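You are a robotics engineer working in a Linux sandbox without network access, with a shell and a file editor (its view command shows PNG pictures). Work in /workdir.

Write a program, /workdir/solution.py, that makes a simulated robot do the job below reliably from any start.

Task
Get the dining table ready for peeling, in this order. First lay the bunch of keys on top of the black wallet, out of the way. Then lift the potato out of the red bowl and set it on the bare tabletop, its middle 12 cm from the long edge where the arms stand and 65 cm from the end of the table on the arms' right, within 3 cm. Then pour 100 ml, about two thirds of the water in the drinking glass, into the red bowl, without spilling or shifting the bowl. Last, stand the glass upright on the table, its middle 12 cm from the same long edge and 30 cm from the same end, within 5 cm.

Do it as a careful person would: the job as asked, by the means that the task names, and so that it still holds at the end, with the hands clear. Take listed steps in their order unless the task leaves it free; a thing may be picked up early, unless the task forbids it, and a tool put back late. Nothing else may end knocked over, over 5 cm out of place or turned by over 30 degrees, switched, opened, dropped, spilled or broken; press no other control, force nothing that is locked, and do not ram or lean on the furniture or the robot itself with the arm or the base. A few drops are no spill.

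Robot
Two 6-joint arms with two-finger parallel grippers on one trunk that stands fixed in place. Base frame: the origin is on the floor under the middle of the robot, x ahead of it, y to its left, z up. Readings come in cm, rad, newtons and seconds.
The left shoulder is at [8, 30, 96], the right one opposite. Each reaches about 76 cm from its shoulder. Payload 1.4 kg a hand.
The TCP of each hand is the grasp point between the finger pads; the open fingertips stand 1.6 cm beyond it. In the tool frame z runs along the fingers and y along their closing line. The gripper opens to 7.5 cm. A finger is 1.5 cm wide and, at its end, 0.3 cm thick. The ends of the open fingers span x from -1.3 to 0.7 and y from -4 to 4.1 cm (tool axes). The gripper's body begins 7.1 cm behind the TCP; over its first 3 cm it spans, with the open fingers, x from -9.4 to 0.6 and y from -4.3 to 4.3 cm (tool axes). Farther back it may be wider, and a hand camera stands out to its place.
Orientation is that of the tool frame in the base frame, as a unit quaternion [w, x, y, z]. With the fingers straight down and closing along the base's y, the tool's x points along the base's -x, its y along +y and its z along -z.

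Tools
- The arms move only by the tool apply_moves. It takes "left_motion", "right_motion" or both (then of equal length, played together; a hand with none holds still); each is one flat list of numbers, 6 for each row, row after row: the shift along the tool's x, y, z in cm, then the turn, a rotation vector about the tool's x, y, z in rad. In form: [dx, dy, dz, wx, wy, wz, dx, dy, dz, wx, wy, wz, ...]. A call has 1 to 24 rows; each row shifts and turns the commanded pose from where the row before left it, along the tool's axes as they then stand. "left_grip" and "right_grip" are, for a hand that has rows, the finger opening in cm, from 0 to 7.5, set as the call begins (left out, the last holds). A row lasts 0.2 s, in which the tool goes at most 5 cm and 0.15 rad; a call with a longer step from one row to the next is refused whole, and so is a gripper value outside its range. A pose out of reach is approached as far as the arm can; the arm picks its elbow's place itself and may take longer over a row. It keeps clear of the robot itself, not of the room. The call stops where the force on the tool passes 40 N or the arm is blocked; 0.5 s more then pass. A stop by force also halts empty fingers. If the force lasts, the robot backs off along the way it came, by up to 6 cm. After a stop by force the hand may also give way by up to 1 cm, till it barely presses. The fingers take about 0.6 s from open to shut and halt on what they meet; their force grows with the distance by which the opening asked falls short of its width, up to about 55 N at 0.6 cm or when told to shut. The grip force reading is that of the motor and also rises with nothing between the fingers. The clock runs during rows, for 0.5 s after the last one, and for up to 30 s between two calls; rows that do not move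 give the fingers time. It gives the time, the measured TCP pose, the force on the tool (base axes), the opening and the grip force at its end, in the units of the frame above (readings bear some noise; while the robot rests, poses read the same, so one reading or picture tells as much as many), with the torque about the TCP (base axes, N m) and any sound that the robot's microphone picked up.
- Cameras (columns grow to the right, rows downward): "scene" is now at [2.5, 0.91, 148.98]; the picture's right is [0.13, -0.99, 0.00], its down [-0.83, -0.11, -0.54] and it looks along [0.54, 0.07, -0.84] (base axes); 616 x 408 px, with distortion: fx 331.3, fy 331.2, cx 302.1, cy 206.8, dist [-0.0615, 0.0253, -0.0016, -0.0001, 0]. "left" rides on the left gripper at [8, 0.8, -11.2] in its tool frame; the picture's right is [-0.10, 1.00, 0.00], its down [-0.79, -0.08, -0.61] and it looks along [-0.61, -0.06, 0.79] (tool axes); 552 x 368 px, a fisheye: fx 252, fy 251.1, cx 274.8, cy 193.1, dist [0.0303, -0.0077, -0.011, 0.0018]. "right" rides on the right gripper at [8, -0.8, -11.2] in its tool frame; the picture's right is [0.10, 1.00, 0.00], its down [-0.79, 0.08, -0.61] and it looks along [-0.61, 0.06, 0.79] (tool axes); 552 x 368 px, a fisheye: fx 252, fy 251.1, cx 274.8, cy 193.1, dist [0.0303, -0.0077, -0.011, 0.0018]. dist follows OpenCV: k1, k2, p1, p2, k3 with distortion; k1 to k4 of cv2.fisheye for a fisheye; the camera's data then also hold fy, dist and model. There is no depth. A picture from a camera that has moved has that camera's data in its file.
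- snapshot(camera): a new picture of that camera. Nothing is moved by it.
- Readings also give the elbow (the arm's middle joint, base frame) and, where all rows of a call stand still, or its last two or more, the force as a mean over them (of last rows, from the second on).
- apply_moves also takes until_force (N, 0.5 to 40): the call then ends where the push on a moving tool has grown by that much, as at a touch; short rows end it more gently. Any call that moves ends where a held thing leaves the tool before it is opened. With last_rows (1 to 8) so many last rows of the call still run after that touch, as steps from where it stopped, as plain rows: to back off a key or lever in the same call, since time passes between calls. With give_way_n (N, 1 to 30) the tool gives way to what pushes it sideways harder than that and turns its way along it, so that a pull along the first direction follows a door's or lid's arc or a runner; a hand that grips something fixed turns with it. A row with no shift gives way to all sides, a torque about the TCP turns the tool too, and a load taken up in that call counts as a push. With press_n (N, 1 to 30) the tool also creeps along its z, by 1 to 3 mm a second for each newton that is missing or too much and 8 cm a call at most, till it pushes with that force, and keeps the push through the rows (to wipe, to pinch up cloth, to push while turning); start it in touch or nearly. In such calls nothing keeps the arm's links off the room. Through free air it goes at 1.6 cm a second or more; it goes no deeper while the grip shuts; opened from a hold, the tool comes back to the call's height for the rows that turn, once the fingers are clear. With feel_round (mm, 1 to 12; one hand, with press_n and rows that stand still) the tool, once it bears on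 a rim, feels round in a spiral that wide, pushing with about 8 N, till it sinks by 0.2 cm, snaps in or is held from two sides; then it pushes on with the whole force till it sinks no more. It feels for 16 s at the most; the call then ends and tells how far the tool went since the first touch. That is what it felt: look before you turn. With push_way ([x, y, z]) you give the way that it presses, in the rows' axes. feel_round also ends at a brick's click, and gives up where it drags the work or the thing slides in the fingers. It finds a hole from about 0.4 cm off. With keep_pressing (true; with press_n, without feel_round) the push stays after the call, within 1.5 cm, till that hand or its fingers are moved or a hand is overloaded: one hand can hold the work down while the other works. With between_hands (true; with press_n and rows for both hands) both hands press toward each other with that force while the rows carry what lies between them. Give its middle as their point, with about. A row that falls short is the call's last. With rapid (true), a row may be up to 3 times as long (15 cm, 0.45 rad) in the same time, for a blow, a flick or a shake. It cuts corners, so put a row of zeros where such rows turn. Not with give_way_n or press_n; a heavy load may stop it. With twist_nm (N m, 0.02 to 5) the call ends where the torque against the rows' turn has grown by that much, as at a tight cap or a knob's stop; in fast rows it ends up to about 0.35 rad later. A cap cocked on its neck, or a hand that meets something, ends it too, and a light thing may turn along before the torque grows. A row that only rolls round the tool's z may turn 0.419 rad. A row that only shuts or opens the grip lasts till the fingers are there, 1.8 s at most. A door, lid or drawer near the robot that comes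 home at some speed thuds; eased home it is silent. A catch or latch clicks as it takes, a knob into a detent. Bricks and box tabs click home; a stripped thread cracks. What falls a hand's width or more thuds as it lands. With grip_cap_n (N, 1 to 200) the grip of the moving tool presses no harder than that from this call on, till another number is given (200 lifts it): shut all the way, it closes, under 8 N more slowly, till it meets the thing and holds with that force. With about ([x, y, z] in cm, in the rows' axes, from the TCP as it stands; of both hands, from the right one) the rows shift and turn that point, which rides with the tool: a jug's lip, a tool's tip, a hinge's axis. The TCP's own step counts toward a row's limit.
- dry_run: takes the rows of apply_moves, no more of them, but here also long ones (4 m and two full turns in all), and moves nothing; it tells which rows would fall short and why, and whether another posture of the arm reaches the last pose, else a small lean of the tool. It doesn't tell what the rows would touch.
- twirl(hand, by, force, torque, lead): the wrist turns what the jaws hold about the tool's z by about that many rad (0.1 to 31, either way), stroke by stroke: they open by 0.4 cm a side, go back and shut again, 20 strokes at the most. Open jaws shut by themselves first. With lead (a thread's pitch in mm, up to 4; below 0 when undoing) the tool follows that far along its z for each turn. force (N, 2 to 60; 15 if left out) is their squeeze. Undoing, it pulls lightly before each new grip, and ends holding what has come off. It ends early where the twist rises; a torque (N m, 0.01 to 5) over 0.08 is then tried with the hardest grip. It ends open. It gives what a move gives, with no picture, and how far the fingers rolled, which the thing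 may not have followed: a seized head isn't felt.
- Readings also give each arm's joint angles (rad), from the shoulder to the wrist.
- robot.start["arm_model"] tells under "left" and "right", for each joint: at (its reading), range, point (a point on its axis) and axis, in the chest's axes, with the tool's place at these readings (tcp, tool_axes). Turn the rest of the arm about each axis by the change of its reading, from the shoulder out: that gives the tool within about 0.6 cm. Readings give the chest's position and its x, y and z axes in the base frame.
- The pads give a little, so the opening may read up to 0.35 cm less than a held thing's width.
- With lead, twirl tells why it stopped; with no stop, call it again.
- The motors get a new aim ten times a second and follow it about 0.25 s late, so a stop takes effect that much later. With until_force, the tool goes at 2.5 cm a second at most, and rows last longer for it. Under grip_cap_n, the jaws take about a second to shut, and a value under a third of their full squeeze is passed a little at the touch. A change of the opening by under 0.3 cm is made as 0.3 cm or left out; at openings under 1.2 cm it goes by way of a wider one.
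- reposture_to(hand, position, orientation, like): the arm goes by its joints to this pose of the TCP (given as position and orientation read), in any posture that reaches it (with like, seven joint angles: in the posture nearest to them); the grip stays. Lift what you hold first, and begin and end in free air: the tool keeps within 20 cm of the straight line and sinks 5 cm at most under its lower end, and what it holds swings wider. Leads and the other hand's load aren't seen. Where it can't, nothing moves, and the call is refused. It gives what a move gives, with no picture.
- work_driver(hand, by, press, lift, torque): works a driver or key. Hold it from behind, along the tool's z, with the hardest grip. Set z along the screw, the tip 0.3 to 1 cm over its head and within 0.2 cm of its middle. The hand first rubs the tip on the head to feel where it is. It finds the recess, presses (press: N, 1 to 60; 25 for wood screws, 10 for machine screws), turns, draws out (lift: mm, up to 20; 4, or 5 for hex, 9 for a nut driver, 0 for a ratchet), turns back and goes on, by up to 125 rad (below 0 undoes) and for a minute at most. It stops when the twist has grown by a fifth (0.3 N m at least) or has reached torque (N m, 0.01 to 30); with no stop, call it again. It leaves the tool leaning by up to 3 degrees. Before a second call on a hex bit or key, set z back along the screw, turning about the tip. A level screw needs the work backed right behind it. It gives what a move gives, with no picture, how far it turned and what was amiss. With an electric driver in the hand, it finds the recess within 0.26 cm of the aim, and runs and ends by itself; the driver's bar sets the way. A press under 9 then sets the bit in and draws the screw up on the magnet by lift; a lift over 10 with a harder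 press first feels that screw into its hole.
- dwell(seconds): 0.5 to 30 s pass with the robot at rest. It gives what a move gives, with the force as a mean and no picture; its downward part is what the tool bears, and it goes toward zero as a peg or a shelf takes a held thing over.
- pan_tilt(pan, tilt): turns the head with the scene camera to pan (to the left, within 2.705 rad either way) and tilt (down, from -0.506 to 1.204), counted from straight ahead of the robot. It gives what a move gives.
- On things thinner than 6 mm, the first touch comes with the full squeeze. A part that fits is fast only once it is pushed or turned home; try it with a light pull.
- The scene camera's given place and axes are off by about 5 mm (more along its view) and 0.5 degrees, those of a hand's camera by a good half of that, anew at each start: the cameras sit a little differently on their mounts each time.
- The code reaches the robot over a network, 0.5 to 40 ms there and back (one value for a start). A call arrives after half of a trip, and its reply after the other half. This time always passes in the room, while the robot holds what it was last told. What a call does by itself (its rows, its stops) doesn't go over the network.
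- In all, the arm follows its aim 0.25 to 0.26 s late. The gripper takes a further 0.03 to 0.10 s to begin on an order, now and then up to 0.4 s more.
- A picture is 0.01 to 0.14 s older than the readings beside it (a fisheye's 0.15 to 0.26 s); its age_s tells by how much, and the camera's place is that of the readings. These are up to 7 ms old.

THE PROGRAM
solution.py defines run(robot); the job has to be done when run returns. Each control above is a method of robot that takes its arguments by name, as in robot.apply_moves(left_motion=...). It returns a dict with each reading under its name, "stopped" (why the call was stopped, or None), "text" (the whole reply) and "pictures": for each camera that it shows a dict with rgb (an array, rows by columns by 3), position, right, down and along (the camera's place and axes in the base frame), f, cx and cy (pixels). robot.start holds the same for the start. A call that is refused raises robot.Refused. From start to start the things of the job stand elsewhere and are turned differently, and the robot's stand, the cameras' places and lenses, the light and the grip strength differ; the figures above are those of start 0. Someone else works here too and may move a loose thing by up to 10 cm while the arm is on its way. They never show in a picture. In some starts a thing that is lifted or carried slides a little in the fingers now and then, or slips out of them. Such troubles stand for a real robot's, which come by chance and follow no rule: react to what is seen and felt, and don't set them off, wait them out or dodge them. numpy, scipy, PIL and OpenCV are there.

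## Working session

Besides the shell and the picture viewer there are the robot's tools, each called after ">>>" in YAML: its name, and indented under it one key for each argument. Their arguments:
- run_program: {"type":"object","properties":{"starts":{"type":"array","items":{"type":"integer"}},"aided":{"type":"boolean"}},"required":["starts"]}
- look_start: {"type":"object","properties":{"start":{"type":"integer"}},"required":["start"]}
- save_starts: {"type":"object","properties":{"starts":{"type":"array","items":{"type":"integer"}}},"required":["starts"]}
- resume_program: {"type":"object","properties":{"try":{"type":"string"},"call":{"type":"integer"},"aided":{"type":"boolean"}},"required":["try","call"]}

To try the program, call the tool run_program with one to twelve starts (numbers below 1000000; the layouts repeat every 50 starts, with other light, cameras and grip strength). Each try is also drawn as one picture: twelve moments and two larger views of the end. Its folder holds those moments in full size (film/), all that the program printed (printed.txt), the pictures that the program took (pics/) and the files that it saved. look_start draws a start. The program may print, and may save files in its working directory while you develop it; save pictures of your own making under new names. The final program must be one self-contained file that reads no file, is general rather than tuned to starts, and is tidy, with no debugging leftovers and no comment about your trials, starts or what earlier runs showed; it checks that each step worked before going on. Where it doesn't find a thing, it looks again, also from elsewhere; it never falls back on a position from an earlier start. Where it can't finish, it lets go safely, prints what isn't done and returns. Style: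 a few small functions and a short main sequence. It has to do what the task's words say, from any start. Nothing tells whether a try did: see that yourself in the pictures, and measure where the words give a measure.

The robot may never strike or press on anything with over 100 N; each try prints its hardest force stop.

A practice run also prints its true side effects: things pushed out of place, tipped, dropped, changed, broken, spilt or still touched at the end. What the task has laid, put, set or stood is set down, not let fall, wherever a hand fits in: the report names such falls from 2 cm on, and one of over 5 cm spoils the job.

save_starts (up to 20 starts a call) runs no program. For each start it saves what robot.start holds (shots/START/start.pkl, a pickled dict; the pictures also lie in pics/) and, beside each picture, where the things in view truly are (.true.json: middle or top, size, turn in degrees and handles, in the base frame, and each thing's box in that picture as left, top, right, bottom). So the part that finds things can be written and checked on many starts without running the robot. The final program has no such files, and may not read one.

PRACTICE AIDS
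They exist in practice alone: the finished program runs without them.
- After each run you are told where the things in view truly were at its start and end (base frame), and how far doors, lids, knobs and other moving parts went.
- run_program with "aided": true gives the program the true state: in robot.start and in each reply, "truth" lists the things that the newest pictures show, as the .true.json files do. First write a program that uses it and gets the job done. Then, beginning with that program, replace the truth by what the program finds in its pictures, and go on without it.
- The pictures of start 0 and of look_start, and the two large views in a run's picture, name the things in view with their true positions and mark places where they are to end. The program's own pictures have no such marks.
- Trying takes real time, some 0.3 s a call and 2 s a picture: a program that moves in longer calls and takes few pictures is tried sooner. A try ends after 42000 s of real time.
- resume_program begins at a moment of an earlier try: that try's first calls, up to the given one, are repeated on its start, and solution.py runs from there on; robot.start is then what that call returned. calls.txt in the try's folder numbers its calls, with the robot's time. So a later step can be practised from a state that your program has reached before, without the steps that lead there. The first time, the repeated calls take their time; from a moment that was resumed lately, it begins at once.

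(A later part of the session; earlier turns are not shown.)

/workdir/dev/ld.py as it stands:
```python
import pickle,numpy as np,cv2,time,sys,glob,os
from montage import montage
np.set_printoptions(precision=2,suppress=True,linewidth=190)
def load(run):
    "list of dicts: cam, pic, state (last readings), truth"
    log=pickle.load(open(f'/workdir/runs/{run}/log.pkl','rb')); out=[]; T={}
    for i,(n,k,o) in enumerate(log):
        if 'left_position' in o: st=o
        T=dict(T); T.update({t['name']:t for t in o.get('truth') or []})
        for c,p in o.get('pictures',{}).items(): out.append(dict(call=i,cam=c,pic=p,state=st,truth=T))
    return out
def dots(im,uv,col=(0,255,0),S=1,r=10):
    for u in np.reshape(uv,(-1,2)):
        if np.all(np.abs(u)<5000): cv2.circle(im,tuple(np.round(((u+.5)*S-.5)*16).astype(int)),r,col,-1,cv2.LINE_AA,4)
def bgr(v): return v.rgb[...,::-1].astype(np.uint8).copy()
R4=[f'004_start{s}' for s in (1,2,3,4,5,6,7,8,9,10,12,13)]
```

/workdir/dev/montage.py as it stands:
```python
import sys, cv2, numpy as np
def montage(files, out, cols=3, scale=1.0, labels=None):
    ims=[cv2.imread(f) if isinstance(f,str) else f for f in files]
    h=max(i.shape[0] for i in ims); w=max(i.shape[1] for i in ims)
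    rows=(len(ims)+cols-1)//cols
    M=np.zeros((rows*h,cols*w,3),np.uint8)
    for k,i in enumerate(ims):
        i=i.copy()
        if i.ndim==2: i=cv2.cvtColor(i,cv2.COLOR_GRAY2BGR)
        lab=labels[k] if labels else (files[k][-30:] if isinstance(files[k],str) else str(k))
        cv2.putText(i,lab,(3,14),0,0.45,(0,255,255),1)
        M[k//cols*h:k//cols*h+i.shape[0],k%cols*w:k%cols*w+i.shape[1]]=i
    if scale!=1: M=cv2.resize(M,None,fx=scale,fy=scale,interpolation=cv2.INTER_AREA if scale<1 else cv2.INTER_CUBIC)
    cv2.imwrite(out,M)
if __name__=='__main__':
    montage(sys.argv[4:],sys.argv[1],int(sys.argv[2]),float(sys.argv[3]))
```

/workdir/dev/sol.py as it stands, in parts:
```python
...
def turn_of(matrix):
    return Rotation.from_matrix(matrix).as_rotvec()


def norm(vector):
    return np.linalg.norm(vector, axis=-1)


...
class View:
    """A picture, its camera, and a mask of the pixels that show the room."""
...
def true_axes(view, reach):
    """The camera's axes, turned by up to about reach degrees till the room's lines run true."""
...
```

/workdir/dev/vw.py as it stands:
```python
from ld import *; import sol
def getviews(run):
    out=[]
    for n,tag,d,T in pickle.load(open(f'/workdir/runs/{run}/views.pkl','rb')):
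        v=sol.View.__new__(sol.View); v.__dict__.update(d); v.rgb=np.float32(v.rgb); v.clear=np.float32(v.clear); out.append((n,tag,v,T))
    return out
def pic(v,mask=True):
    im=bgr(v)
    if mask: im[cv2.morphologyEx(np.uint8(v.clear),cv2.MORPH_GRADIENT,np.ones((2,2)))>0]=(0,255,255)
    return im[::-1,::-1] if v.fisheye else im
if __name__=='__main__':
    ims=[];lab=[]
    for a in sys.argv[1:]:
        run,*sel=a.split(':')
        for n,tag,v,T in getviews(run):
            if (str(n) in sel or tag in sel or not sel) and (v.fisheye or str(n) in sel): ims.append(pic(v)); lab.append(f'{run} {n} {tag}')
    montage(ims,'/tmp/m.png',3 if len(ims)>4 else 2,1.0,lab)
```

View /tmp/m.png

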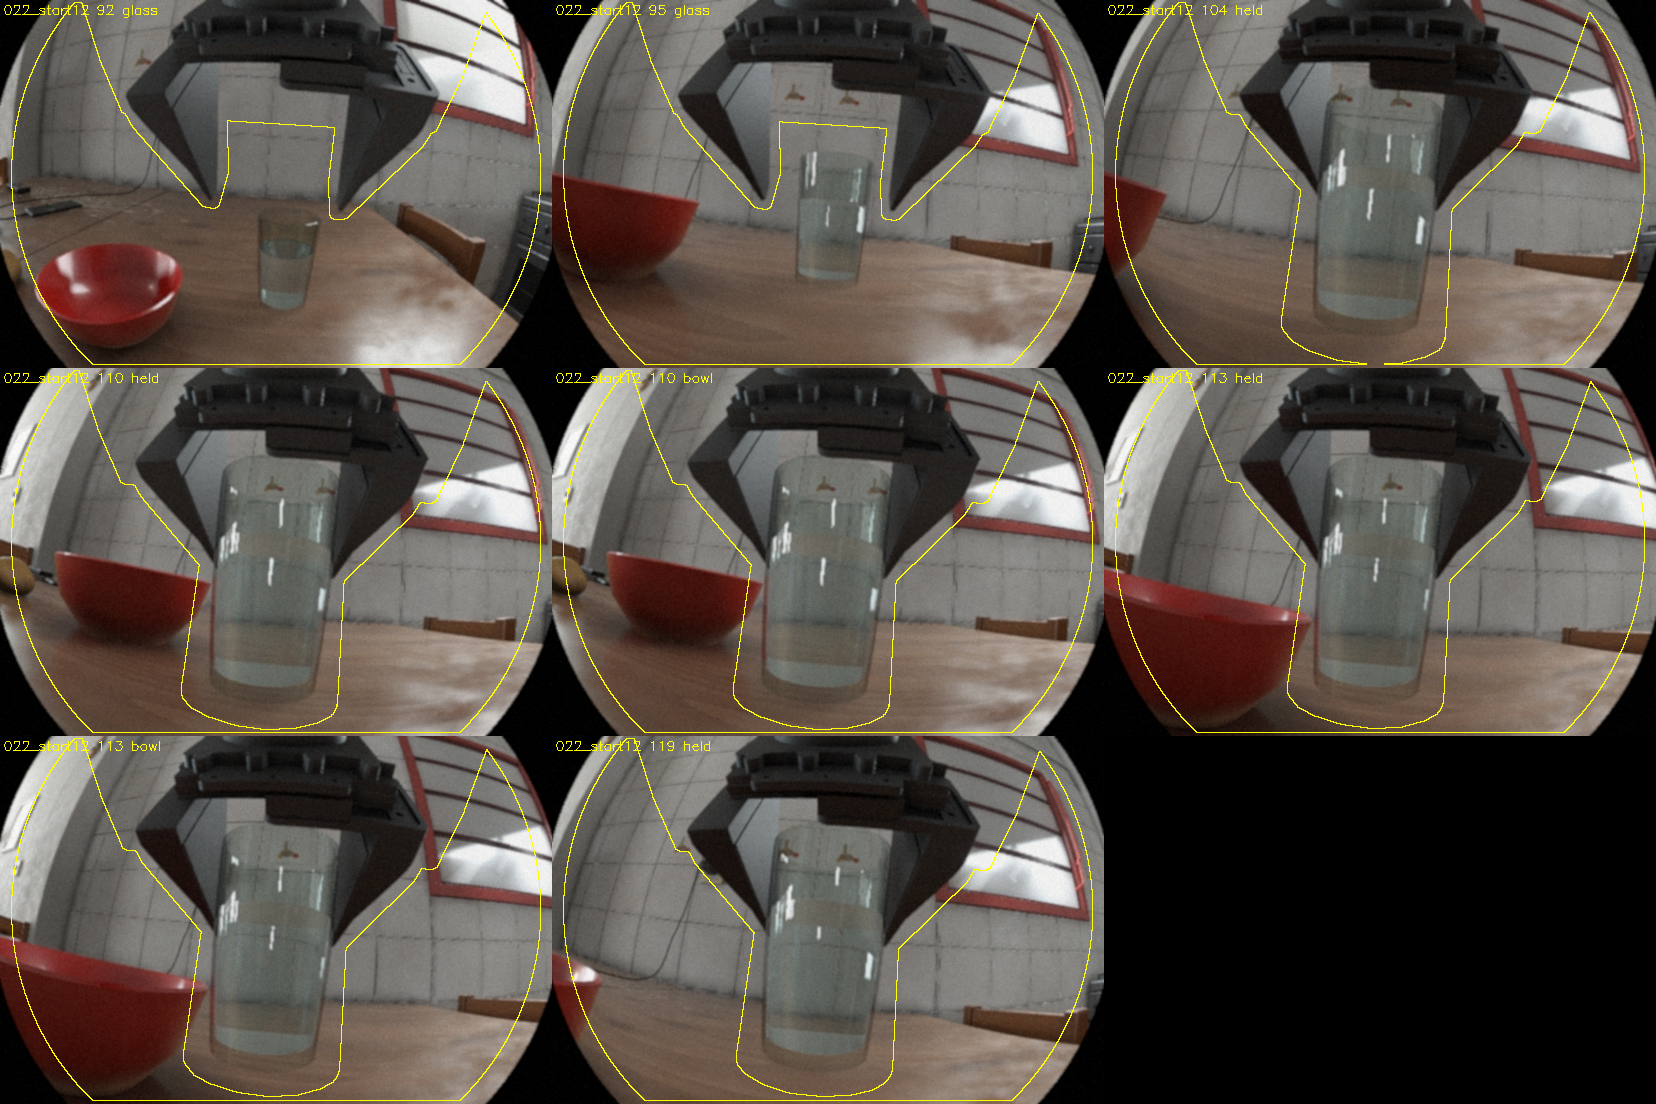

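View /workdir/runs/022_start12/film.png

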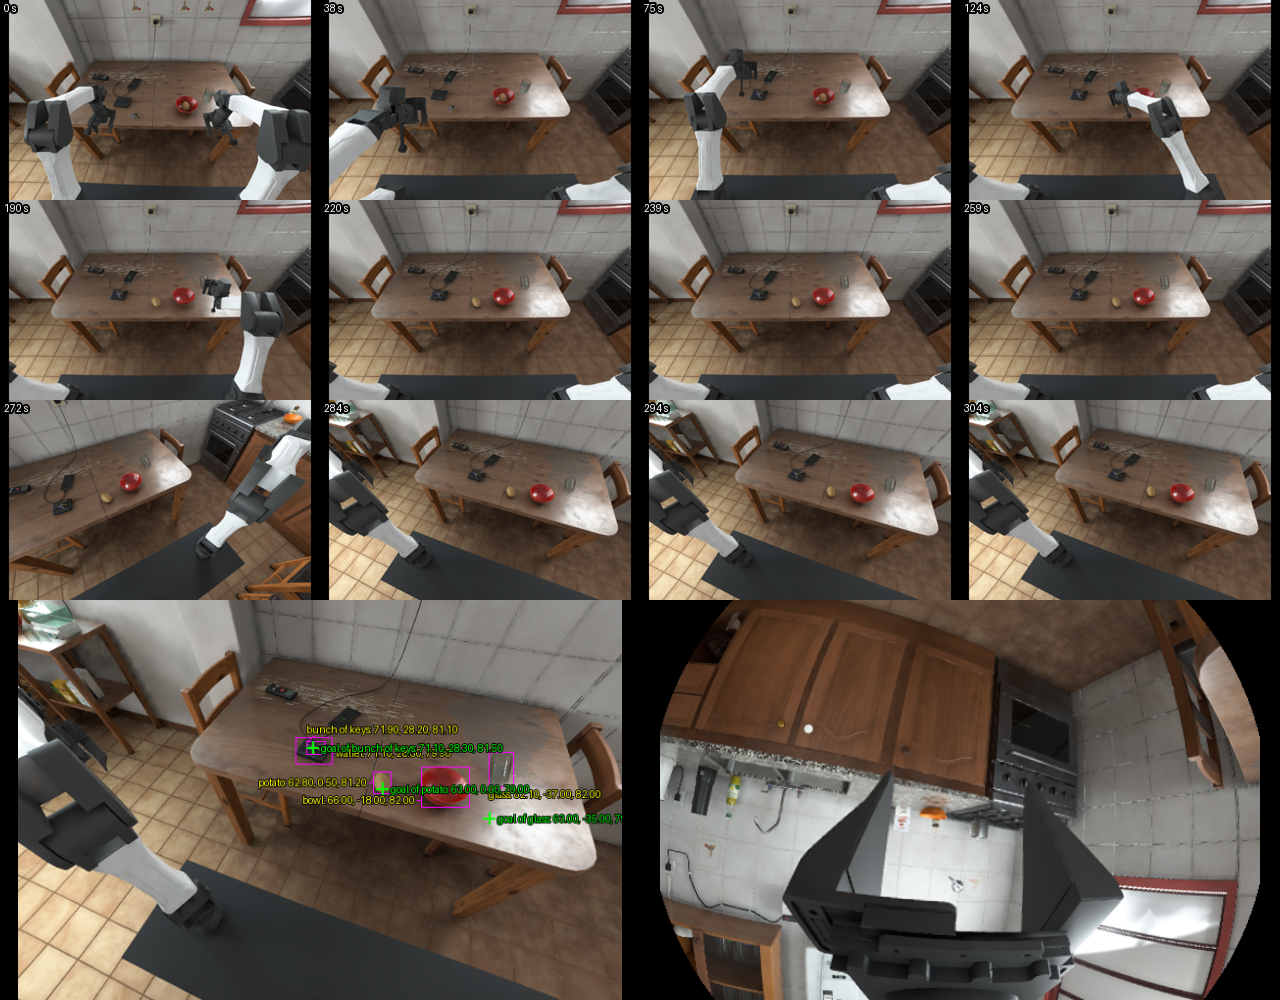

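```bash
cd /workdir/dev; cat > /tmp/j.py <<'E'
from ld import *
run,side,a,b=sys.argv[1],sys.argv[2],int(sys.argv[3]),int(sys.argv[4])
log=pickle.load(open(f'/workdir/runs/{run}/log.pkl','rb'))
np.set_printoptions(precision=3,suppress=True,linewidth=200)
for i,(n,k,o) in list(enumerate(log))[a:b]:
    if side+'_position' in o:
        m=np.array(k.get(side+'_motion',[0]*6)).reshape(-1,6).sum(0)
        print(i,n,np.array(o[side+'_joint angles']),np.array(o[side+'_position']),'T',o[side+'_ft_torque'],'m',m)
print(log[0][2]['arm_model'][side]['range'])
print(log[98][2]['text'])
print(log[108][2]['text'])
E
cp /tmp/j.py j.py; python3 j.py 022_start12 right 88 128
```

```text
88 apply_moves [-0.653  0.424  0.     1.271  0.794  1.527  0.024] [ 45.42 -59.07 101.22] T [0.01, 0.07, -0.01] m [-4.278 26.291  9.354 -0.346  0.007 -0.442]
89 apply_moves [-0.066  0.752  0.     0.998  0.723  1.538  0.047] [ 62.58 -32.96  95.25] T [0.0, 0.05, 0.08] m [-0.272 30.929 10.013 -0.349  0.013 -0.44 ]
90 apply_moves [-0.07   0.759  0.     1.051  0.658  1.539  0.044] [ 62.85 -33.25  93.64] T [0.03, 0.11, 0.01] m [ 1.563 -0.686  1.769  0.004  0.013 -0.005]
91 dwell [-0.07   0.759  0.     1.051  0.658  1.539  0.044] [ 62.85 -33.25  93.61] T [0.05, 0.07, 0.0] m [0 0 0 0 0 0]
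93 apply_moves [-0.082  0.822  0.     1.504 -0.155  1.539  0.044] [ 66.41 -34.28  84.27] T [-0.04, 0.1, 0.03] m [ 4.012 -1.186  8.746 -0.001 -0.305  0.012]
94 dwell [-0.082  0.822  0.     1.506 -0.155  1.539  0.044] [ 66.41 -34.3   84.27] T [-0.01, 0.07, 0.03] m [0 0 0 0 0 0]
96 apply_moves [-0.086  0.995  0.     1.299 -0.126  1.531  0.045] [ 69.73 -34.62  81.54] T [-0.03, 0.0, -0.03] m [-0.044 -0.156  4.265 -0.007 -0.01  -0.001]
97 apply_moves [-0.08   1.285  0.     0.721  0.173  1.545  0.045] [ 75.12 -34.92  81.23] T [0.04, 0.1, 0.04] m [-3.203  0.256  4.551  0.007 -0.005 -0.01 ]
98 apply_moves [-0.082  1.272  0.     0.721  0.086  1.539  0.042] [ 76.74 -35.06  83.74] T [-0.02, 0.12, 0.0] m [0. 0. 0. 0. 0. 0.]
99 apply_moves [-0.08   1.279  0.     0.648  0.223  1.539  0.038] [ 75.87 -34.93  83.86] T [0.05, -0.13, 0.04] m [-3.548  0.19  -1.733 -0.001 -0.021 -0.001]
100 apply_moves [-0.084  1.234  0.     0.737  0.176  1.539  0.042] [ 75.38 -35.19  83.97] T [-0.11, -0.08, 0.0] m [-2.169 -0.402 -0.385  0.004 -0.071  0.012]
101 apply_moves [-0.082  1.258  0.     0.67   0.194  1.543  0.045] [ 76.15 -35.08  84.82] T [-0.01, 0.1, -0.01] m [-1.877  0.642  0.389 -0.01  -0.06  -0.006]
102 apply_moves [-0.082  1.258  0.     0.677  0.176  1.536  0.04 ] [ 76.33 -34.96  84.9 ] T [0.04, -0.02, -0.05] m [-2.094  0.276 -0.657 -0.015 -0.05  -0.013]
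103 dwell [-0.082  1.257  0.     0.675  0.176  1.536  0.042] [ 76.34 -34.98  85.  ] T [0.04, 0.09, -0.04] m [0 0 0 0 0 0]
105 apply_moves [-0.08   1.225  0.     0.661  0.199  1.536  0.042] [ 76.54 -34.89  87.35] T [0.05, 0.04, -0.04] m [-1.402  0.084 -0.8   -0.    -0.    -0.   ]
106 apply_moves [-0.086  1.244  0.     0.628  0.225  1.534  0.042] [ 76.52 -35.29  86.95] T [0.01, 0.15, -0.04] m [ 2.354 -0.688  0.867  0.009  0.043  0.006]
107 apply_moves [-0.08   1.25   0.     0.656  0.211  1.536  0.042] [ 76.27 -34.93  85.77] T [0.03, 0.07, 0.06] m [ 1.036  0.589  0.347 -0.001  0.011 -0.005]
108 apply_moves [-0.059  0.66   0.     1.796 -0.503  1.452 -0.003] [ 64.91 -31.55  88.68] T [0.04, -0.06, 0.03] m [  4.765   3.896 -11.896  -0.125  -0.055  -0.057]
109 dwell [-0.059  0.66   0.     1.826 -0.424  1.449 -0.005] [ 62.93 -31.43  85.96] T [0.02, -0.06, -0.04] m [0 0 0 0 0 0]
111 apply_moves [ 0.005  0.925  0.     1.281 -0.115  1.468  0.009] [ 70.92 -27.89  86.43] T [0.05, -0.14, 0.06] m [-3.149  2.806  7.166 -0.027  0.039 -0.002]
112 dwell [ 0.005  0.925  0.     1.278 -0.113  1.468  0.009] [ 70.99 -27.88  86.54] T [0.0, -0.06, 0.1] m [0 0 0 0 0 0]
114 apply_moves [ 0.005  0.92   0.     1.319 -0.148  1.468  0.014] [ 70.51 -27.84  85.84] T [-0.04, 0.1, 0.06] m [-0.577  0.091 -0.736 -0.    -0.035 -0.001]
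115 dwell [ 0.005  0.92   0.     1.319 -0.148  1.468  0.014] [ 70.5  -27.83  85.84] T [-0.03, 0.08, 0.02] m [0 0 0 0 0 0]
117 apply_moves [-0.086  1.164  0.     0.794  0.103  1.531  0.047] [ 76.12 -35.1   87.57] T [0.02, 0.08, 0.03] m [-2.526 -7.861  4.431  0.152 -0.004  0.075]
118 dwell [-0.086  1.164  0.     0.789  0.101  1.531  0.047] [ 76.26 -35.11  87.85] T [-0.01, 0.05, 0.07] m [0 0 0 0 0 0]
120 apply_moves [-0.086  1.173  0.     0.836  0.072  1.532  0.038] [ 75.73 -35.11  85.72] T [0.08, 0.15, -0.01] m [ 1.968 -0.157  0.61   0.004  0.019 -0.016]
121 apply_moves [-0.084  1.192  0.     0.798  0.096  1.536  0.04 ] [ 75.89 -35.06  85.59] T [0.01, -0.06, 0.05] m [-0.75   0.098 -0.098  0.002 -0.008  0.005]
122 apply_moves [-0.086  1.18   0.     0.824  0.07   1.536  0.04 ] [ 75.92 -35.19  85.88] T [-0.01, 0.02, -0.02] m [-1.496 -0.158 -0.659 -0.    -0.034 -0.001]
123 apply_moves [-0.086  1.18   0.     0.829  0.045  1.536  0.04 ] [ 76.17 -35.25  86.07] T [-0.01, 0.1, -0.05] m [ 2.129  0.015  0.917 -0.003  0.02  -0.002]
124 apply_moves [-0.086  1.183  0.     0.819  0.075  1.534  0.04 ] [ 75.89 -35.24  85.69] T [-0.01, -0.05, 0.0] m [-2.33   0.119 -0.949 -0.001 -0.021 -0.001]
125 apply_moves [-0.086  1.155  0.     0.805  0.021  1.536  0.037] [ 77.18 -35.31  89.35] T [0.02, 0.09, 0.02] m [0. 0. 0. 0. 0. 0.]
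126 apply_moves [-0.087  0.759  0.     1.651 -0.456  1.534  0.038] [ 67.46 -34.56  87.86] T [0.0, 0.04, 0.03] m [ 5.927  0.057 -8.511 -0.    -0.     0.   ]
127 apply_moves [-0.087  0.759  0.     1.651 -0.456  1.534  0.038] [ 67.45 -34.56  87.83] T [-0.02, 0.05, -0.01] m [0. 0. 0. 0. 0. 0.]
[[-2.58309, 3.01942], [-1.53589, 2.05949], [0.0, 0.0], [0.03491, 3.05433], [-1.53589, 1.53589], [0.03491, 3.10669], [-2.05949, 2.05949]]
time: 159.7
left_position: [20.21, 66.99, 105.68]
left_orientation: [0.258, -0.538, 0.782, 0.179]
left_contact_force: [0.8, 1.5, 0.5]
left_mean force: [0.42, 0.82, 0.06]
left_ft_torque: [0.0, -0.01, -0.04]
left_width: 7.5
left_gripper_force: 0.1
left_joint angles: [-1.203, 0.082, 0.0, 1.517, 0.904, 1.576, 0.002]
left_elbow: [7.49, 33.91, 122.29]
right_position: [76.74, -35.06, 83.74]
right_orientation: [0.507, 0.044, 0.861, 0.004]
right_contact_force: [9.3, -1.6, 0.4]
right_mean force: [10.42, -0.95, 1.14]
right_ft_torque: [-0.02, 0.12, 0.0]
right_width: 6.48
right_gripper_force: 32.6
right_joint angles: [-0.082, 1.272, 0.0, 0.721, 0.086, 1.539, 0.042]
right_elbow: [33.11, -32.21, 103.81]
right joints allow a turn about the tool's z of: [1.92, -2.094]
chest position: [0.0, 0.01, 96.0]
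chest axes: [[1.0, 0.0, 0.0], [0.0, 1.0, 0.0], [0.0, 0.0, 1.0]]
head pan, tilt: [0.0, 0.85]
time: 170.9
left_position: [20.19, 66.98, 105.68]
left_orientation: [0.258, -0.538, 0.782, 0.179]
left_contact_force: [0.6, 1.2, 0.6]
left_ft_torque: [0.0, -0.03, 0.01]
left_width: 7.5
left_gripper_force: 0.1
left_joint angles: [-1.203, 0.082, 0.0, 1.517, 0.904, 1.576, 0.002]
left_elbow: [7.49, 33.91, 122.29]
right_position: [64.91, -31.55, 88.68]
right_orientation: [0.56, -0.01, 0.828, 0.032]
right_contact_force: [1.0, -1.4, -2.2]
right_ft_torque: [0.04, -0.06, 0.03]
right_width: 6.48
right_gripper_force: 32.2
right_joint angles: [-0.059, 0.66, 0.0, 1.796, -0.503, 1.452, -0.003]
right_elbow: [24.2, -31.12, 116.92]
right joints allow a turn about the tool's z of: [2.094, -1.92]
chest position: [0.0, 0.01, 96.0]
chest axes: [[1.0, 0.0, 0.0], [0.0, 1.0, 0.0], [0.0, 0.0, 1.0]]
head pan, tilt: [0.0, 0.85]
```

```bash
cd /workdir/dev; cat ld.py; cat > off2.py <<'E'
# per hand view: measured orientation minus read orientation, in hand axes
from vw import *
import glob,copy
from sol import *
np.set_printoptions(precision=1,suppress=True,linewidth=200)
for a in sys.argv[1:]:
  for d in sorted(glob.glob(f'/workdir/runs/{a}*')):
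    run=d.split('/')[-1]; log=pickle.load(open(d+'/log.pkl','rb')); seen=set(); out=[]
    for n,tag,v,T in getviews(run):
        if not v.fisheye or n in seen or log[n][1].get('camera')!='right': continue
        seen.add(n)
        raw=View(log[n][2]['pictures']['right'])
        ax=true_axes(v,9)
        o=log[n-1][2]; q=o['right_orientation']; R=Rotation.from_quat(q[1:]+q[:1]).as_matrix()
        e=np.degrees(R.T@turn_of(ax@raw.axes.T))
        out.append(f"{n}:{tag} j4={o['right_joint angles'][4]:.2f} {e}")
    print(run); print('   '+'\n   '.join(out))
E
python3 off2.py 022_start12 022_start13 022_start7 022_start8 018_start0
```

```text
import pickle,numpy as np,cv2,time,sys,glob,os
from montage import montage
np.set_printoptions(precision=2,suppress=True,linewidth=190)
def load(run):
    "list of dicts: cam, pic, state (last readings), truth"
    log=pickle.load(open(f'/workdir/runs/{run}/log.pkl','rb')); out=[]; T={}
    for i,(n,k,o) in enumerate(log):
        if 'left_position' in o: st=o
        T=dict(T); T.update({t['name']:t for t in o.get('truth') or []})
        for c,p in o.get('pictures',{}).items(): out.append(dict(call=i,cam=c,pic=p,state=st,truth=T))
    return out
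def dots(im,uv,col=(0,255,0),S=1,r=10):
    for u in np.reshape(uv,(-1,2)):
        if np.all(np.abs(u)<5000): cv2.circle(im,tuple(np.round(((u+.5)*S-.5)*16).astype(int)),r,col,-1,cv2.LINE_AA,4)
def bgr(v): return v.rgb[...,::-1].astype(np.uint8).copy()
R4=[f'004_start{s}' for s in (1,2,3,4,5,6,7,8,9,10,12,13)]
022_start12
   63:bowl j4=0.49 [-0.2 -6.9 -2.8]
   92:glass j4=0.66 [ 0.8 -7.1 -3.4]
   95:glass j4=-0.15 [ 1.6 -6.8 -2.5]
   104:held j4=0.18 [ 1.4 -6.3 -2.8]
   110:held j4=-0.42 [ 2.5 -3.8 -2.4]
   113:held j4=-0.11 [ 1.7 -6.4 -3.4]
   116:held j4=-0.15 [ 2.  -6.4 -3. ]
   119:held j4=0.10 [ 1.1 -6.5 -3.1]
022_start13
   63:bowl j4=0.34 [-0.3 -4.5  3.6]
   87:glass j4=0.34 [ 0.2 -4.5  3.2]
   92:glass j4=-0.62 [ 0.2 -4.4  3. ]
   99:held j4=-0.50 [ 0.6 -4.   3.6]
   102:held j4=-0.46 [ 2.2 -4.2  3.9]
   114:held j4=-0.26 [ 0.3 -4.2  2.8]
   127:glass j4=0.33 [ 0.8 -4.7  3.2]
022_start7
   102:bowl j4=0.39 [-1.7 -6.7  2.5]
   126:glass j4=0.41 [-0.6 -7.   1.3]
   129:glass j4=0.43 [-0.8 -7.   1.5]
   132:glass j4=-0.41 [-0.8 -6.9  1.6]
   140:held j4=-0.23 [-0.4 -6.2  2.1]
   143:held j4=-0.43 [ 1.9 -6.5  2.3]
   154:held j4=-0.19 [-0.3 -6.7  1.5]
   167:glass j4=0.37 [ 0.1 -7.   1.8]
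022_start8
   62:bowl j4=0.30 [-1.  -0.4 -0.2]
   86:glass j4=0.26 [-0.6  0.   0.6]
   89:glass j4=-0.63 [-0.6 -0.4  0.3]
   98:held j4=-0.51 [0.1 0.2 1.2]
   101:held j4=-0.47 [ 0.9 -0.3  1.8]
   113:held j4=-0.24 [-0.8 -0.1  0.3]
   125:glass j4=0.28 [-1.  -0.4  0.1]
018_start0
   63:bowl j4=0.39 [ 0.   0.3 -0.7]
   84:bowl j4=0.34 [ 0.1  0.3 -0.4]
   105:bowl j4=0.39 [ 0.3  0.3 -0.6]
   128:glass j4=0.32 [-0.1  0.3  0.4]
   131:glass j4=-0.50 [0.2 0.5 0.6]
   139:held j4=-0.28 [0.1 1.  0.6]
   142:held j4=-0.47 [1.6 0.8 1.7]
   154:held j4=-0.28 [0.  0.8 0.3]
   165:glass j4=0.25 [0.  0.4 0.6]
```

```bash
cd /workdir/dev; grep -h "took glass" ../runs/018*/printed.txt ../runs/022*/printed.txt; sed -n 95,103p ../runs/022_start12/calls.txt | cut -c1-400; cat > x1.py <<'E'
def run(robot):
    def sh(tag,o):
        t=[(t['centre'],t['tilt']) for t in o.get('truth') or [] if t['name']=='glass']
        print(tag,o['time'],o['right_joint angles'],o['right_position'],o['right_contact_force'],o['right_width'],t,o['stopped'])
    sh('start',robot.start)
    for i in range(4): sh('dwell',robot.dwell(seconds=0.5))
    for i in range(2): sh('zero',robot.apply_moves(right_motion=[0]*6))
    sh('zero5',robot.apply_moves(right_motion=[0]*30))
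    sh('grip',robot.apply_moves(right_motion=[0]*30,right_grip=0.0,grip_cap_n=35))
    for i in range(6): sh('dwell',robot.dwell(seconds=0.5))
    robot.snapshot(camera='scene')
    sh('up',robot.apply_moves(right_motion=[-0.8,0,-0.5,0,0,0]*4))
    for i in range(6): sh('dwell',robot.dwell(seconds=0.5))
E
cp x1.py ../solution.py
```

```text
98 took glass right tcp-truth [0.18 0.21 0.02] then [0.01 0.01 0.02] w 5.91 pitch 27 delta 244
93 took glass right tcp-truth [-0.14  0.25 -0.13] then [-0.03  0.04 -0.14] w 6.29 pitch 27 delta 314
98 took glass right tcp-truth [-0.22 -0.09 -0.71] then [ 1.37 -0.17  2.64] w 6.48 pitch 28 delta 178
95 took glass right tcp-truth [ 0.06 -0.3  -0.01] then [ 0.05 -0.02 -0.08] w 6.26 pitch 27 delta 188
95 took glass right tcp-truth [-0.23  0.15 -0.36] then [ 0.03 -0.01  0.03] w 6.28 pitch 27 delta 271
135 took glass right tcp-truth [-0.02 -0.1  -0.09] then [ 0.01 -0.12  0.06] w 5.86 pitch 26 delta 107
93 took glass right tcp-truth [-0.25  0.02 -0.1 ] then [ 0.08 -0.09  0.08] w 6.24 pitch 27 delta 188
87 took glass right tcp-truth [ 0.07  0.32 -0.22] then [ 0.1  -0.06  0.2 ] w 5.83 pitch 27 delta 339
95 154.8 s snapshot
96 156.0 s apply_moves
97 157.8 s apply_moves
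98 159.7 s apply_moves
99 161.0 s apply_moves
100 162.2 s apply_moves
101 163.3 s apply_moves
102 164.2 s apply_moves
103 165.3 s dwell
```

>>> resume_program:
  try: "022_start12"
  call: 97
  aided: true

```text
start 12: the program ran to its end; ended at 180 s after 22 calls; force stops 0; side effects: glass is still touched; picture: runs/023_start12/film.png
truly, at the start (base frame, cm): bunch of keys middle [58.8, 16.9, 79.3], turned -148.0 degrees; wallet middle [71.1, 28.3, 79.9], turned 84.0 degrees; potato middle [66.0, -18.0, 81.7], turned 180.0 degrees; dining table top [92.0, 5.0, 79.0], turned -180.0 degrees; glass middle [74.3, -34.9, 84.5], turned 173.0 degrees; bowl middle [66.0, -18.0, 82.0], turned -180.0 degrees
truly, at the end (base frame, cm): bunch of keys middle [71.9, 28.2, 81.1], turned -116.0 degrees; wallet middle [71.1, 28.3, 79.9], turned 84.0 degrees; potato middle [62.8, 0.5, 81.2], turned -152.0 degrees; dining table top [92.0, 5.0, 79.0], turned -180.0 degrees; glass middle [73.3, -34.9, 84.6], turned 174.0 degrees; bowl middle [66.0, -18.0, 82.0], turned 180.0 degrees
9, 84.5], 0)] None
dwell 161.8 [-0.08, 1.285, 0.0, 0.719, 0.164, 1.545, 0.044] [75.29, -34.99, 81.46] [5.9, -0.8, 0.0] 7.47 [([74.3, -34.9, 84.5], 0)] None
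zero 162.6 [-0.08, 1.285, 0.0, 0.719, 0.164, 1.545, 0.044] [75.29, -34.99, 81.46] [5.2, -0.6, 0.2] 7.47 [([74.3, -34.9, 84.5], 0)] None
zero 163.3 [-0.08, 1.285, 0.0, 0.719, 0.164, 1.545, 0.044] [75.28, -34.98, 81.45] [6.4, -0.8, 0.7] 7.47 [([74.3, -34.9, 84.5], 0)] None
zero5 164.8 [-0.08, 1.285, 0.0, 0.721, 0.164, 1.545, 0.044] [75.27, -34.98, 81.43] [6.3, -0.9, 0.7] 7.47 [([74.3, -34.9, 84.5], 0)] None
grip 166.8 [-0.08, 1.283, 0.0, 0.738, 0.145, 1.541, 0.042] [75.24, -34.93, 81.13] [-1.5, -0.7, -0.9] 6.18 [([74.3, -35.0, 84.5], 0)] None
dwell 167.8 [-0.08, 1.283, 0.0, 0.738, 0.145, 1.541, 0.042] [75.24, -34.93, 81.13] [-1.6, -0.1, 0.1] 6.18 [([74.3, -35.0, 84.5], 0)] None
dwell 168.8 [-0.08, 1.283, 0.0, 0.738, 0.145, 1.541, 0.042] [75.24, -34.93, 81.13] [-2.1, -0.5, -0.4] 6.18 [([74.3, -35.0, 84.5], 0)] None
dwell 169.8 [-0.08, 1.283, 0.0, 0.738, 0.145, 1.541, 0.042] [75.24, -34.93, 81.13] [-1.5, 0.0, -1.0] 6.18 [([74.3, -35.0, 84.5], 0)] None
dwell 170.8 [-0.08, 1.283, 0.0, 0.738, 0.145, 1.541, 0.042] [75.24, -34.93, 81.13] [-1.4, -0.3, -0.3] 6.18 [([74.3, -35.0, 84.5], 0)] None
dwell 171.8 [-0.08, 1.283, 0.0, 0.738, 0.145, 1.541, 0.042] [75.24, -34.93, 81.13] [-2.0, 0.3, 0.1] 6.18 [([74.3, -35.0, 84.5], 0)] None
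dwell 172.9 [-0.08, 1.283, 0.0, 0.738, 0.145, 1.541, 0.042] [75.24, -34.93, 81.13] [-1.5, 0.6, -0.6] 6.18 [([74.3, -35.0, 84.5], 0)] None
up 174.2 [-0.084, 1.288, 0.0, 0.668, 0.271, 1.541, 0.042] [74.47, -35.04, 81.57] [12.3, -0.8, -5.6] 6.18 [([73.4, -34.9, 84.6], 2)] None
dwell 175.3 [-0.084, 1.288, 0.0, 0.668, 0.272, 1.541, 0.042] [74.45, -35.03, 81.53] [6.3, -0.8, -4.2] 6.18 [([73.4, -34.9, 84.6], 2)] None
dwell 176.3 [-0.084, 1.288, 0.0, 0.668, 0.272, 1.541, 0.042] [74.44, -35.03, 81.53] [5.6, -0.2, -4.4] 6.18 [([73.4, -34.9, 84.6], 2)] None
dwell 177.3 [-0.084, 1.288, 0.0, 0.668, 0.272, 1.541, 0.042] [74.43, -35.03, 81.53] [6.1, 0.0, -4.1] 6.18 [([73.4, -34.9, 84.6], 2)] None
dwell 178.3 [-0.084, 1.288, 0.0, 0.668, 0.274, 1.541, 0.042] [74.43, -35.03, 81.53] [6.6, -0.1, -3.3] 6.18 [([73.4, -34.9, 84.6], 2)] None
dwell 179.3 [-0.084, 1.288, 0.0, 0.668, 0.274, 1.541, 0.042] [74.42, -35.03, 81.53] [6.3, 0.2, -4.5] 6.18 [([73.4, -34.9, 84.6], 2)] None
dwell 180.3 [-0.084, 1.288, 0.0, 0.668, 0.274, 1.541, 0.042] [74.4, -35.03, 81.55] [5.7, -1.0, -4.9] 6.18 [([73.3, -34.9, 84.6], 2)] None
```

```bash
cd /workdir/dev; head -6 ../runs/023_start12/printed.txt; python3 j.py 022_start13 right 92 116 | head -24;  python3 j.py 022_start7 right 132 146 | head -14
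```

```text
start 157.8 [-0.08, 1.285, 0.0, 0.721, 0.173, 1.545, 0.045] [75.11, -34.92, 81.23] [-4.9, 0.7, 1.9] 7.47 [([74.3, -34.9, 84.5], 0)] None
dwell 158.8 [-0.08, 1.285, 0.0, 0.719, 0.164, 1.543, 0.044] [75.31, -34.99, 81.5] [7.5, -0.7, 0.6] 7.47 [([74.3, -34.9, 84.5], 0)] None
dwell 159.8 [-0.08, 1.285, 0.0, 0.719, 0.164, 1.543, 0.044] [75.3, -34.99, 81.49] [6.4, -0.5, 0.9] 7.47 [([74.3, -34.9, 84.5], 0)] None
dwell 160.8 [-0.08, 1.285, 0.0, 0.719, 0.164, 1.545, 0.044] [75.29, -34.99, 81.48] [5.7, -0.6, 0.8] 7.47 [([74.3, -34.9, 84.5], 0)] None
dwell 161.8 [-0.08, 1.285, 0.0, 0.719, 0.164, 1.545, 0.044] [75.29, -34.99, 81.46] [5.9, -0.8, 0.0] 7.47 [([74.3, -34.9, 84.5], 0)] None
zero 162.6 [-0.08, 1.285, 0.0, 0.719, 0.164, 1.545, 0.044] [75.29, -34.99, 81.46] [5.2, -0.6, 0.2] 7.47 [([74.3, -34.9, 84.5], 0)] None
93 apply_moves [-0.342  0.387  0.     2.466 -0.733  1.576 -0.038] [ 46.32 -44.66  82.4 ] T [0.07, 0.16, -0.05] m [ 0.305  0.045  4.604 -0.006 -0.011 -0.012]
94 apply_moves [-0.339  0.513  0.     2.217 -0.611  1.588 -0.04 ] [ 51.62 -46.59  82.71] T [-0.03, -0.05, -0.03] m [-2.617 -0.201  4.596  0.008  0.015 -0.002]
95 apply_moves [-0.339  0.517  0.     2.215 -0.613  1.588 -0.04 ] [ 51.65 -46.57  82.62] T [-0.06, -0.05, -0.01] m [0. 0. 0. 0. 0. 0.]
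96 apply_moves [-0.339  0.461  0.     2.206 -0.468  1.59  -0.044] [ 50.32 -46.11  82.93] T [-0.03, -0.13, -0.02] m [-3.102 -0.172 -1.609  0.001 -0.021  0.   ]
97 apply_moves [-0.337  0.438  0.     2.203 -0.499  1.588 -0.033] [ 51.27 -46.28  84.66] T [0.0, 0.19, 0.04] m [-2.882  0.062 -0.039 -0.004 -0.092  0.015]
98 dwell [-0.337  0.438  0.     2.203 -0.501  1.588 -0.033] [ 51.3  -46.33  84.68] T [-0.01, 0.05, 0.01] m [0 0 0 0 0 0]
100 apply_moves [-0.077  0.497  0.     2.084 -0.457  1.449 -0.143] [ 56.74 -32.46  85.25] T [0.0, -0.09, -0.02] m [-1.517 15.052  2.706 -0.376 -0.008 -0.235]
101 dwell [-0.075  0.497  0.     2.084 -0.457  1.449 -0.143] [ 56.75 -32.44  85.28] T [-0.02, -0.02, -0.01] m [0 0 0 0 0 0]
103 apply_moves [-0.073  0.374  0.     2.054 -0.302  1.449 -0.143] [ 56.25 -32.31  89.64] T [0.02, -0.08, -0.02] m [-5.041 -0.379 -2.881  0.003 -0.021 -0.003]
104 apply_moves [-0.079  0.375  0.     2.023 -0.274  1.447 -0.145] [ 56.75 -32.54  90.32] T [-0.03, -0.03, -0.01] m [ 0.129 -0.456  0.472  0.005  0.015  0.006]
105 apply_moves [-0.01   0.487  0.     1.878 -0.241  1.367 -0.168] [ 59.82 -27.96  89.84] T [0.04, 0.04, -0.02] m [-1.382  4.481  3.512 -0.15  -0.013 -0.056]
106 apply_moves [ 0.159  0.532  0.     1.641  0.138  1.819 -0.576] [ 59.82 -27.86  91.64] T [0.11, 0.03, -0.01] m [-1.226 -0.265 -0.915  0.24   0.307 -0.514]
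107 apply_moves [ 0.162  0.553  0.     1.627  0.147  1.831 -0.569] [ 59.85 -27.88  90.95] T [0.08, 0.05, 0.07] m [0.306 0.339 0.37  0.003 0.017 0.008]
108 apply_moves [ 0.328  0.817  0.     1.356  0.246  2.358 -0.97 ] [ 61.7  -26.22  91.14] T [0.05, 0.05, 0.05] m [-1.812  1.013  0.468  0.273  0.331 -0.561]
109 dwell [ 0.328  0.817  0.     1.354  0.246  2.358 -0.97 ] [ 61.7  -26.21  91.14] T [0.06, 0.07, 0.02] m [0 0 0 0 0 0]
110 apply_moves [-0.003  0.48   0.     1.897 -0.237  1.395 -0.168] [ 59.29 -27.96  89.38] T [-0.07, 0.05, -0.01] m [ 5.345 -0.321  0.408 -0.514 -0.592  1.087]
111 apply_moves [-0.003  0.452  0.     1.89  -0.192  1.393 -0.166] [ 58.9  -27.96  90.25] T [-0.04, -0.05, -0.03] m [-2.448 -0.178 -1.224  0.003 -0.02  -0.004]
112 apply_moves [-0.098  0.415  0.     1.95  -0.255  1.56  -0.052] [ 58.21 -35.16  90.72] T [-0.03, 0.01, 0.03] m [ 1.095 -7.299 -1.422  0.266 -0.011  0.155]
113 dwell [-0.098  0.415  0.     1.95  -0.255  1.56  -0.052] [ 58.21 -35.17  90.73] T [-0.01, 0.02, 0.05] m [0 0 0 0 0 0]
115 apply_moves [-0.099  0.55   0.     2.004 -0.443  1.569 -0.056] [ 58.44 -35.42  85.31] T [0.04, 0.12, 0.02] m [ 6.075  0.255  3.309  0.004  0.025 -0.014]
[[-2.58309, 3.01942], [-1.53589, 2.05949], [0.0, 0.0], [0.03491, 3.05433], [-1.53589, 1.53589], [0.03491, 3.10669], [-2.05949, 2.05949]]
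time: 157.8
left_position: [20.53, 67.47, 106.01]
left_orientation: [0.267, -0.535, 0.782, 0.179]
133 apply_moves [-0.344  0.67   0.     1.929 -0.435  1.597 -0.012] [ 56.33 -48.55  81.69] T [0.04, 0.11, 0.02] m [-0.012  0.105  4.021 -0.007 -0.016  0.   ]
134 apply_moves [-0.349  0.824  0.     1.639 -0.311  1.599 -0.012] [ 61.35 -50.77  81.75] T [-0.04, -0.09, 0.01] m [-2.632 -0.298  4.523  0.008  0.012  0.001]
135 apply_moves [-0.351  0.824  0.     1.634 -0.304  1.597 -0.017] [ 61.34 -50.81  81.79] T [-0.08, -0.02, -0.03] m [0. 0. 0. 0. 0. 0.]
136 apply_moves [-0.351  0.792  0.     1.623 -0.197  1.597 -0.017] [ 60.33 -50.42  82.17] T [-0.09, -0.05, -0.05] m [-3.235 -0.115 -1.825  0.    -0.021  0.001]
137 apply_moves [-0.351  0.78   0.     1.623 -0.202  1.597 -0.019] [ 60.58 -50.49  82.96] T [-0.01, 0.11, 0.02] m [-2.626 -0.064 -0.32   0.002 -0.076  0.002]
138 apply_moves [-0.349  0.761  0.     1.625 -0.23   1.599 -0.012] [ 61.2  -50.7   84.43] T [-0.03, 0.11, 0.04] m [-1.572 -0.    -0.112  0.001 -0.047  0.009]
139 dwell [-0.351  0.763  0.     1.625 -0.23   1.599 -0.012] [ 61.18 -50.73  84.4 ] T [-0.01, 0.12, 0.04] m [0 0 0 0 0 0]
141 apply_moves [-0.059  0.576  0.     2.004 -0.429  1.48  -0.113] [ 58.19 -32.1   83.79] T [0.0, 0.01, 0.01] m [ 3.638 18.571 -5.382 -0.387 -0.004 -0.24 ]
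142 dwell [-0.059  0.576  0.     2.004 -0.429  1.48  -0.113] [ 58.19 -32.1   83.78] T [0.01, 0.04, -0.04] m [0 0 0 0 0 0]
144 apply_moves [-0.059  0.433  0.     1.969 -0.248  1.48  -0.113] [ 57.64 -32.06  89.11] T [0.01, -0.08, -0.01] m [-4.905 -0.291 -2.981  0.    -0.     0.   ]
145 apply_moves [-0.01   0.503  0.     1.847 -0.192  1.382 -0.136] [ 59.81 -28.01  89.3 ] T [0.0, 0.1, -0.09] m [-0.374  3.873  2.636 -0.151  0.012 -0.046]
[[-2.58309, 3.01942], [-1.53589, 2.05949], [0.0, 0.0], [0.03491, 3.05433], [-1.53589, 1.53589], [0.03491, 3.10669], [-2.05949, 2.05949]]
taken
time: 206.0
```

```bash
cd /workdir/dev; cat > x1.py <<'E'
def run(robot):
    def sh(tag,o):
        t=[(t['centre'],t['tilt']) for t in o.get('truth') or [] if t['name']=='glass']
        print(tag,o['time'],o['right_joint angles'],o['right_position'],o['right_contact_force'],o['right_width'],t,o['stopped'])
    sh('start',robot.start)
    for i in range(3): sh('dwell',robot.dwell(seconds=0.5))
    robot.pan_tilt(pan=-0.45,tilt=0.85)
    robot.snapshot(camera='scene');robot.snapshot(camera='right')
    for i in range(3): sh('zero',robot.apply_moves(right_motion=[0]*6))
E
cp x1.py ../solution.py; python3 - <<'E'
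import pickle,numpy as np
np.set_printoptions(precision=3,suppress=True,linewidth=200)
log=pickle.load(open('/workdir/runs/022_start12/log.pkl','rb'))
for i in (96,97,98,99,108,117):
    print(i); print(np.array(log[i][1]['right_motion']).reshape(-1,6)); print([l for l in log[i][2]['text'].split('\n') if not l.startswith(('left_','right_','chest','head'))])
E
```

```text
96
[[-0.181 -0.065  2.122 -0.004 -0.005 -0.001]
 [ 0.137 -0.091  2.143 -0.004 -0.005 -0.001]]
['time: 156.0', "right joints allow a turn about the tool's z of: [1.92, -2.094]"]
97
[[-0.239  0.004  0.338  0.001 -0.    -0.001]
 [-0.597  0.01   0.844  0.003 -0.001 -0.002]
 [-0.77   0.06   1.093  0.002 -0.001 -0.002]
 [-0.772  0.09   1.099 -0.    -0.001 -0.002]
 [-0.587  0.067  0.839  0.    -0.001 -0.002]
 [-0.237  0.026  0.339  0.    -0.    -0.001]]
['time: 157.8', "right joints allow a turn about the tool's z of: [1.92, -2.094]"]
98
[[0. 0. 0. 0. 0. 0.]
 [0. 0. 0. 0. 0. 0.]
 [0. 0. 0. 0. 0. 0.]
 [0. 0. 0. 0. 0. 0.]
 [0. 0. 0. 0. 0. 0.]]
['time: 159.7', "right joints allow a turn about the tool's z of: [1.92, -2.094]"]
99
[[-1.934  0.1   -0.827 -0.001 -0.021 -0.001]
 [-1.05   0.058 -0.587  0.     0.     0.   ]
 [-0.564  0.031 -0.319 -0.    -0.    -0.   ]]
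['time: 161.0', "right joints allow a turn about the tool's z of: [1.92, -2.094]"]
108
[[-1.098  0.269 -0.962 -0.011 -0.022 -0.003]
 [ 0.584  0.282 -1.053 -0.011 -0.003 -0.005]
 [ 0.836  0.429 -1.519 -0.016 -0.005 -0.007]
 [ 0.976  0.543 -1.794 -0.019 -0.005 -0.009]
 [ 1.011  0.615 -1.881 -0.02  -0.006 -0.009]
 [ 0.943  0.627 -1.78  -0.019 -0.005 -0.009]
 [ 0.782  0.563 -1.495 -0.016 -0.004 -0.008]
 [ 0.533  0.409 -1.029 -0.011 -0.003 -0.005]
 [ 0.197  0.158 -0.383 -0.004 -0.001 -0.002]]
['time: 170.9', "right joints allow a turn about the tool's z of: [2.094, -1.92]"]
117
[[ 0.69  -1.078  0.657  0.017  0.019  0.011]
 [-0.616 -1.408  0.679  0.027 -0.005  0.013]
 [-0.821 -1.798  0.936  0.035 -0.006  0.017]
 [-0.844 -1.753  1.001  0.035 -0.006  0.017]
 [-0.666 -1.312  0.818  0.027 -0.004  0.013]
 [-0.27  -0.513  0.34   0.011 -0.002  0.005]]
['time: 179.3', "right joints allow a turn about the tool's z of: [1.92, -2.094]"]
```

>>> resume_program:
  try: "022_start12"
  call: 98
  aided: true

```text
start 12: the program ran to its end; ended at 166 s after 9 calls; force stops 0; side effects: glass is still touched; picture: runs/024_start12/film.png
truly, at the start (base frame, cm): bunch of keys middle [58.8, 16.9, 79.3], turned -148.0 degrees; wallet middle [71.1, 28.3, 79.9], turned 84.0 degrees; potato middle [66.0, -18.0, 81.7], turned 180.0 degrees; dining table top [92.0, 5.0, 79.0], turned -180.0 degrees; glass middle [74.3, -34.9, 84.5], turned 173.0 degrees; bowl middle [66.0, -18.0, 82.0], turned -180.0 degrees
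truly, at the end (base frame, cm): bunch of keys middle [71.9, 28.2, 81.1], turned -116.0 degrees; wallet middle [71.1, 28.3, 79.9], turned 84.0 degrees; potato middle [62.8, 0.5, 81.2], turned -152.0 degrees; dining table top [92.0, 5.0, 79.0], turned -180.0 degrees; glass middle [74.2, -34.9, 84.5], turned 174.0 degrees; bowl middle [66.0, -18.0, 82.0], turned 180.0 degrees
start 159.7 [-0.082, 1.272, 0.0, 0.721, 0.086, 1.539, 0.042] [76.74, -35.06, 83.74] [9.5, -1.3, 2.0] 6.48 [([74.2, -34.9, 84.5], 1)] None
dwell 160.7 [-0.082, 1.272, 0.0, 0.721, 0.084, 1.539, 0.042] [76.74, -35.06, 83.74] [10.4, -0.7, 1.4] 6.48 [([74.2, -34.9, 84.5], 1)] None
dwell 161.7 [-0.082, 1.272, 0.0, 0.721, 0.084, 1.539, 0.042] [76.74, -35.06, 83.74] [9.7, -1.2, 1.6] 6.48 [([74.2, -34.9, 84.5], 1)] None
dwell 162.8 [-0.082, 1.271, 0.0, 0.721, 0.084, 1.539, 0.042] [76.73, -35.06, 83.74] [9.9, -0.8, 1.7] 6.48 [([74.2, -34.9, 84.5], 1)] None
zero 164.9 [-0.082, 1.271, 0.0, 0.721, 0.084, 1.539, 0.042] [76.73, -35.06, 83.74] [8.2, -0.6, 1.0] 6.48 [([74.2, -34.9, 84.5], 1)] None
zero 165.6 [-0.082, 1.271, 0.0, 0.721, 0.084, 1.539, 0.042] [76.73, -35.06, 83.74] [8.0, -0.5, 2.0] 6.48 [([74.2, -34.9, 84.5], 1)] None
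zero 166.3 [-0.082, 1.271, 0.0, 0.721, 0.084, 1.539, 0.042] [76.73, -35.06, 83.74] [8.2, 0.0, 1.3] 6.48 [([74.2, -34.9, 84.5], 1)] None
```

```bash
cd /workdir/dev; cat > sw.py <<'E'
from ld import *
for a in sys.argv[1:]:
  for d in sorted(glob.glob(f'/workdir/runs/{a}*/log.pkl')):
    log=pickle.load(open(d,'rb')); prev=None; out=[]
    for i,(n,k,o) in enumerate(log):
        if 'left_position' not in o: continue
        if prev is not None:
            for s in('left','right'):
                m=np.abs(k.get(s+'_motion',[0])).sum()
                dp=np.array(o[s+'_position'])-prev[s+'_position']
                if m<1e-6 and np.linalg.norm(dp)>0.45: out.append(f"{i}:{n[:5]}{'G' if s+'_grip' in k else ''}:{s[0]}:w{o[s+'_width']:.1f} {dp}")
        prev=o
    print(d.split('/')[-2],len(out),'; '.join(out))
E
python3 sw.py 018 022 015
```

```text
018_start0 2 90:applyG:r:w4.7 [ 0.44 -0.09  0.47]; 160:applyG:r:w7.5 [0.29 0.05 0.47]
018_start2 0 
018_start3 0 
018_start4 2 104:applyG:r:w4.4 [ 0.63 -0.22  0.01]; 159:applyG:r:w5.0 [ 0.23 -0.23 -0.35]
018_start5 1 39:applyG:l:w7.5 [ 0.06 -0.08  0.5 ]
018_start6 3 36:applyG:l:w0.0 [ 0.58 -0.38  0.74]; 55:applyG:l:w0.0 [ 0.68 -0.11  0.7 ]; 163:applyG:r:w7.5 [ 0.32 -0.06  0.52]
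022_start10 3 34:applyG:l:w4.4 [ 0.47 -0.12  0.01]; 67:applyG:r:w5.5 [-0.1  -0.17 -0.43]; 77:applyG:r:w7.5 [0.45 0.3  0.98]
022_start11 2 66:applyG:r:w5.6 [-0.29  0.03 -0.4 ]; 118:applyG:r:w7.5 [0.47 0.   0.94]
022_start12 5 67:applyG:r:w5.6 [-0.3  -0.01 -0.49]; 79:applyG:r:w7.5 [0.09 0.14 0.42]; 98:applyG:r:w6.5 [ 1.62 -0.14  2.51]; 109:dwell:r:w6.5 [-1.98  0.12 -2.72]; 125:applyG:r:w7.5 [ 1.29 -0.07  3.66]
022_start13 1 67:applyG:r:w5.6 [-0.23 -0.05 -0.44]
022_start14 1 67:applyG:r:w5.6 [-0.37 -0.25 -0.57]
022_start7 4 34:applyG:l:w1.2 [ 1.07 -0.43  0.88]; 54:applyG:l:w1.5 [ 1.12 -0.53  0.85]; 74:applyG:l:w4.3 [ 0.48 -0.2   0.02]; 106:applyG:r:w5.6 [-0.24 -0.08 -0.56]
022_start8 3 34:applyG:l:w2.5 [ 0.61 -0.23  0.02]; 66:applyG:r:w5.6 [-0.27  0.07 -0.54]; 120:applyG:r:w7.5 [ 0.37 -0.06  0.86]
022_start9 2 34:applyG:l:w2.5 [ 0.53 -0.17  0.13]; 60:applyG:r:w5.6 [-0.3  -0.18 -0.59]
015_start1 2 73:applyG:r:w7.5 [0.21 0.19 0.37]; 125:applyG:r:w7.5 [ 0.27 -0.05  0.47]
015_start4 0 
```

```bash
cd /workdir/dev; cat > x1.py <<'E'
import numpy as np
R97=np.array([[-0.239,0.004,0.338,0.001,0,-0.001],[-0.597,0.01,0.844,0.003,-0.001,-0.002],[-0.77,0.06,1.093,0.002,-0.001,-0.002],[-0.772,0.09,1.099,0,-0.001,-0.002],[-0.587,0.067,0.839,0,-0.001,-0.002],[-0.237,0.026,0.339,0,0,-0.001]])
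def run(robot):
    def sh(tag,o):
        t=[(t['centre'],t['tilt']) for t in o.get('truth') or [] if t['name']=='glass']
        print(tag,o['time'],o['right_joint angles'],o['right_position'],o['right_contact_force'],o['right_width'],t,o['stopped'])
    sh('start',robot.start)
    for i in range(6):
        sh('grip',robot.apply_moves(right_motion=[0]*30,right_grip=0.0,grip_cap_n=35))
        sh('open',robot.apply_moves(right_motion=[0]*30,right_grip=7.5))
        sh('back',robot.apply_moves(right_motion=(-R97[::-1]).ravel().tolist()))
        sh('fwd ',robot.apply_moves(right_motion=R97.ravel().tolist()))
E
cp x1.py ../solution.py
```

```text
(no output)
```

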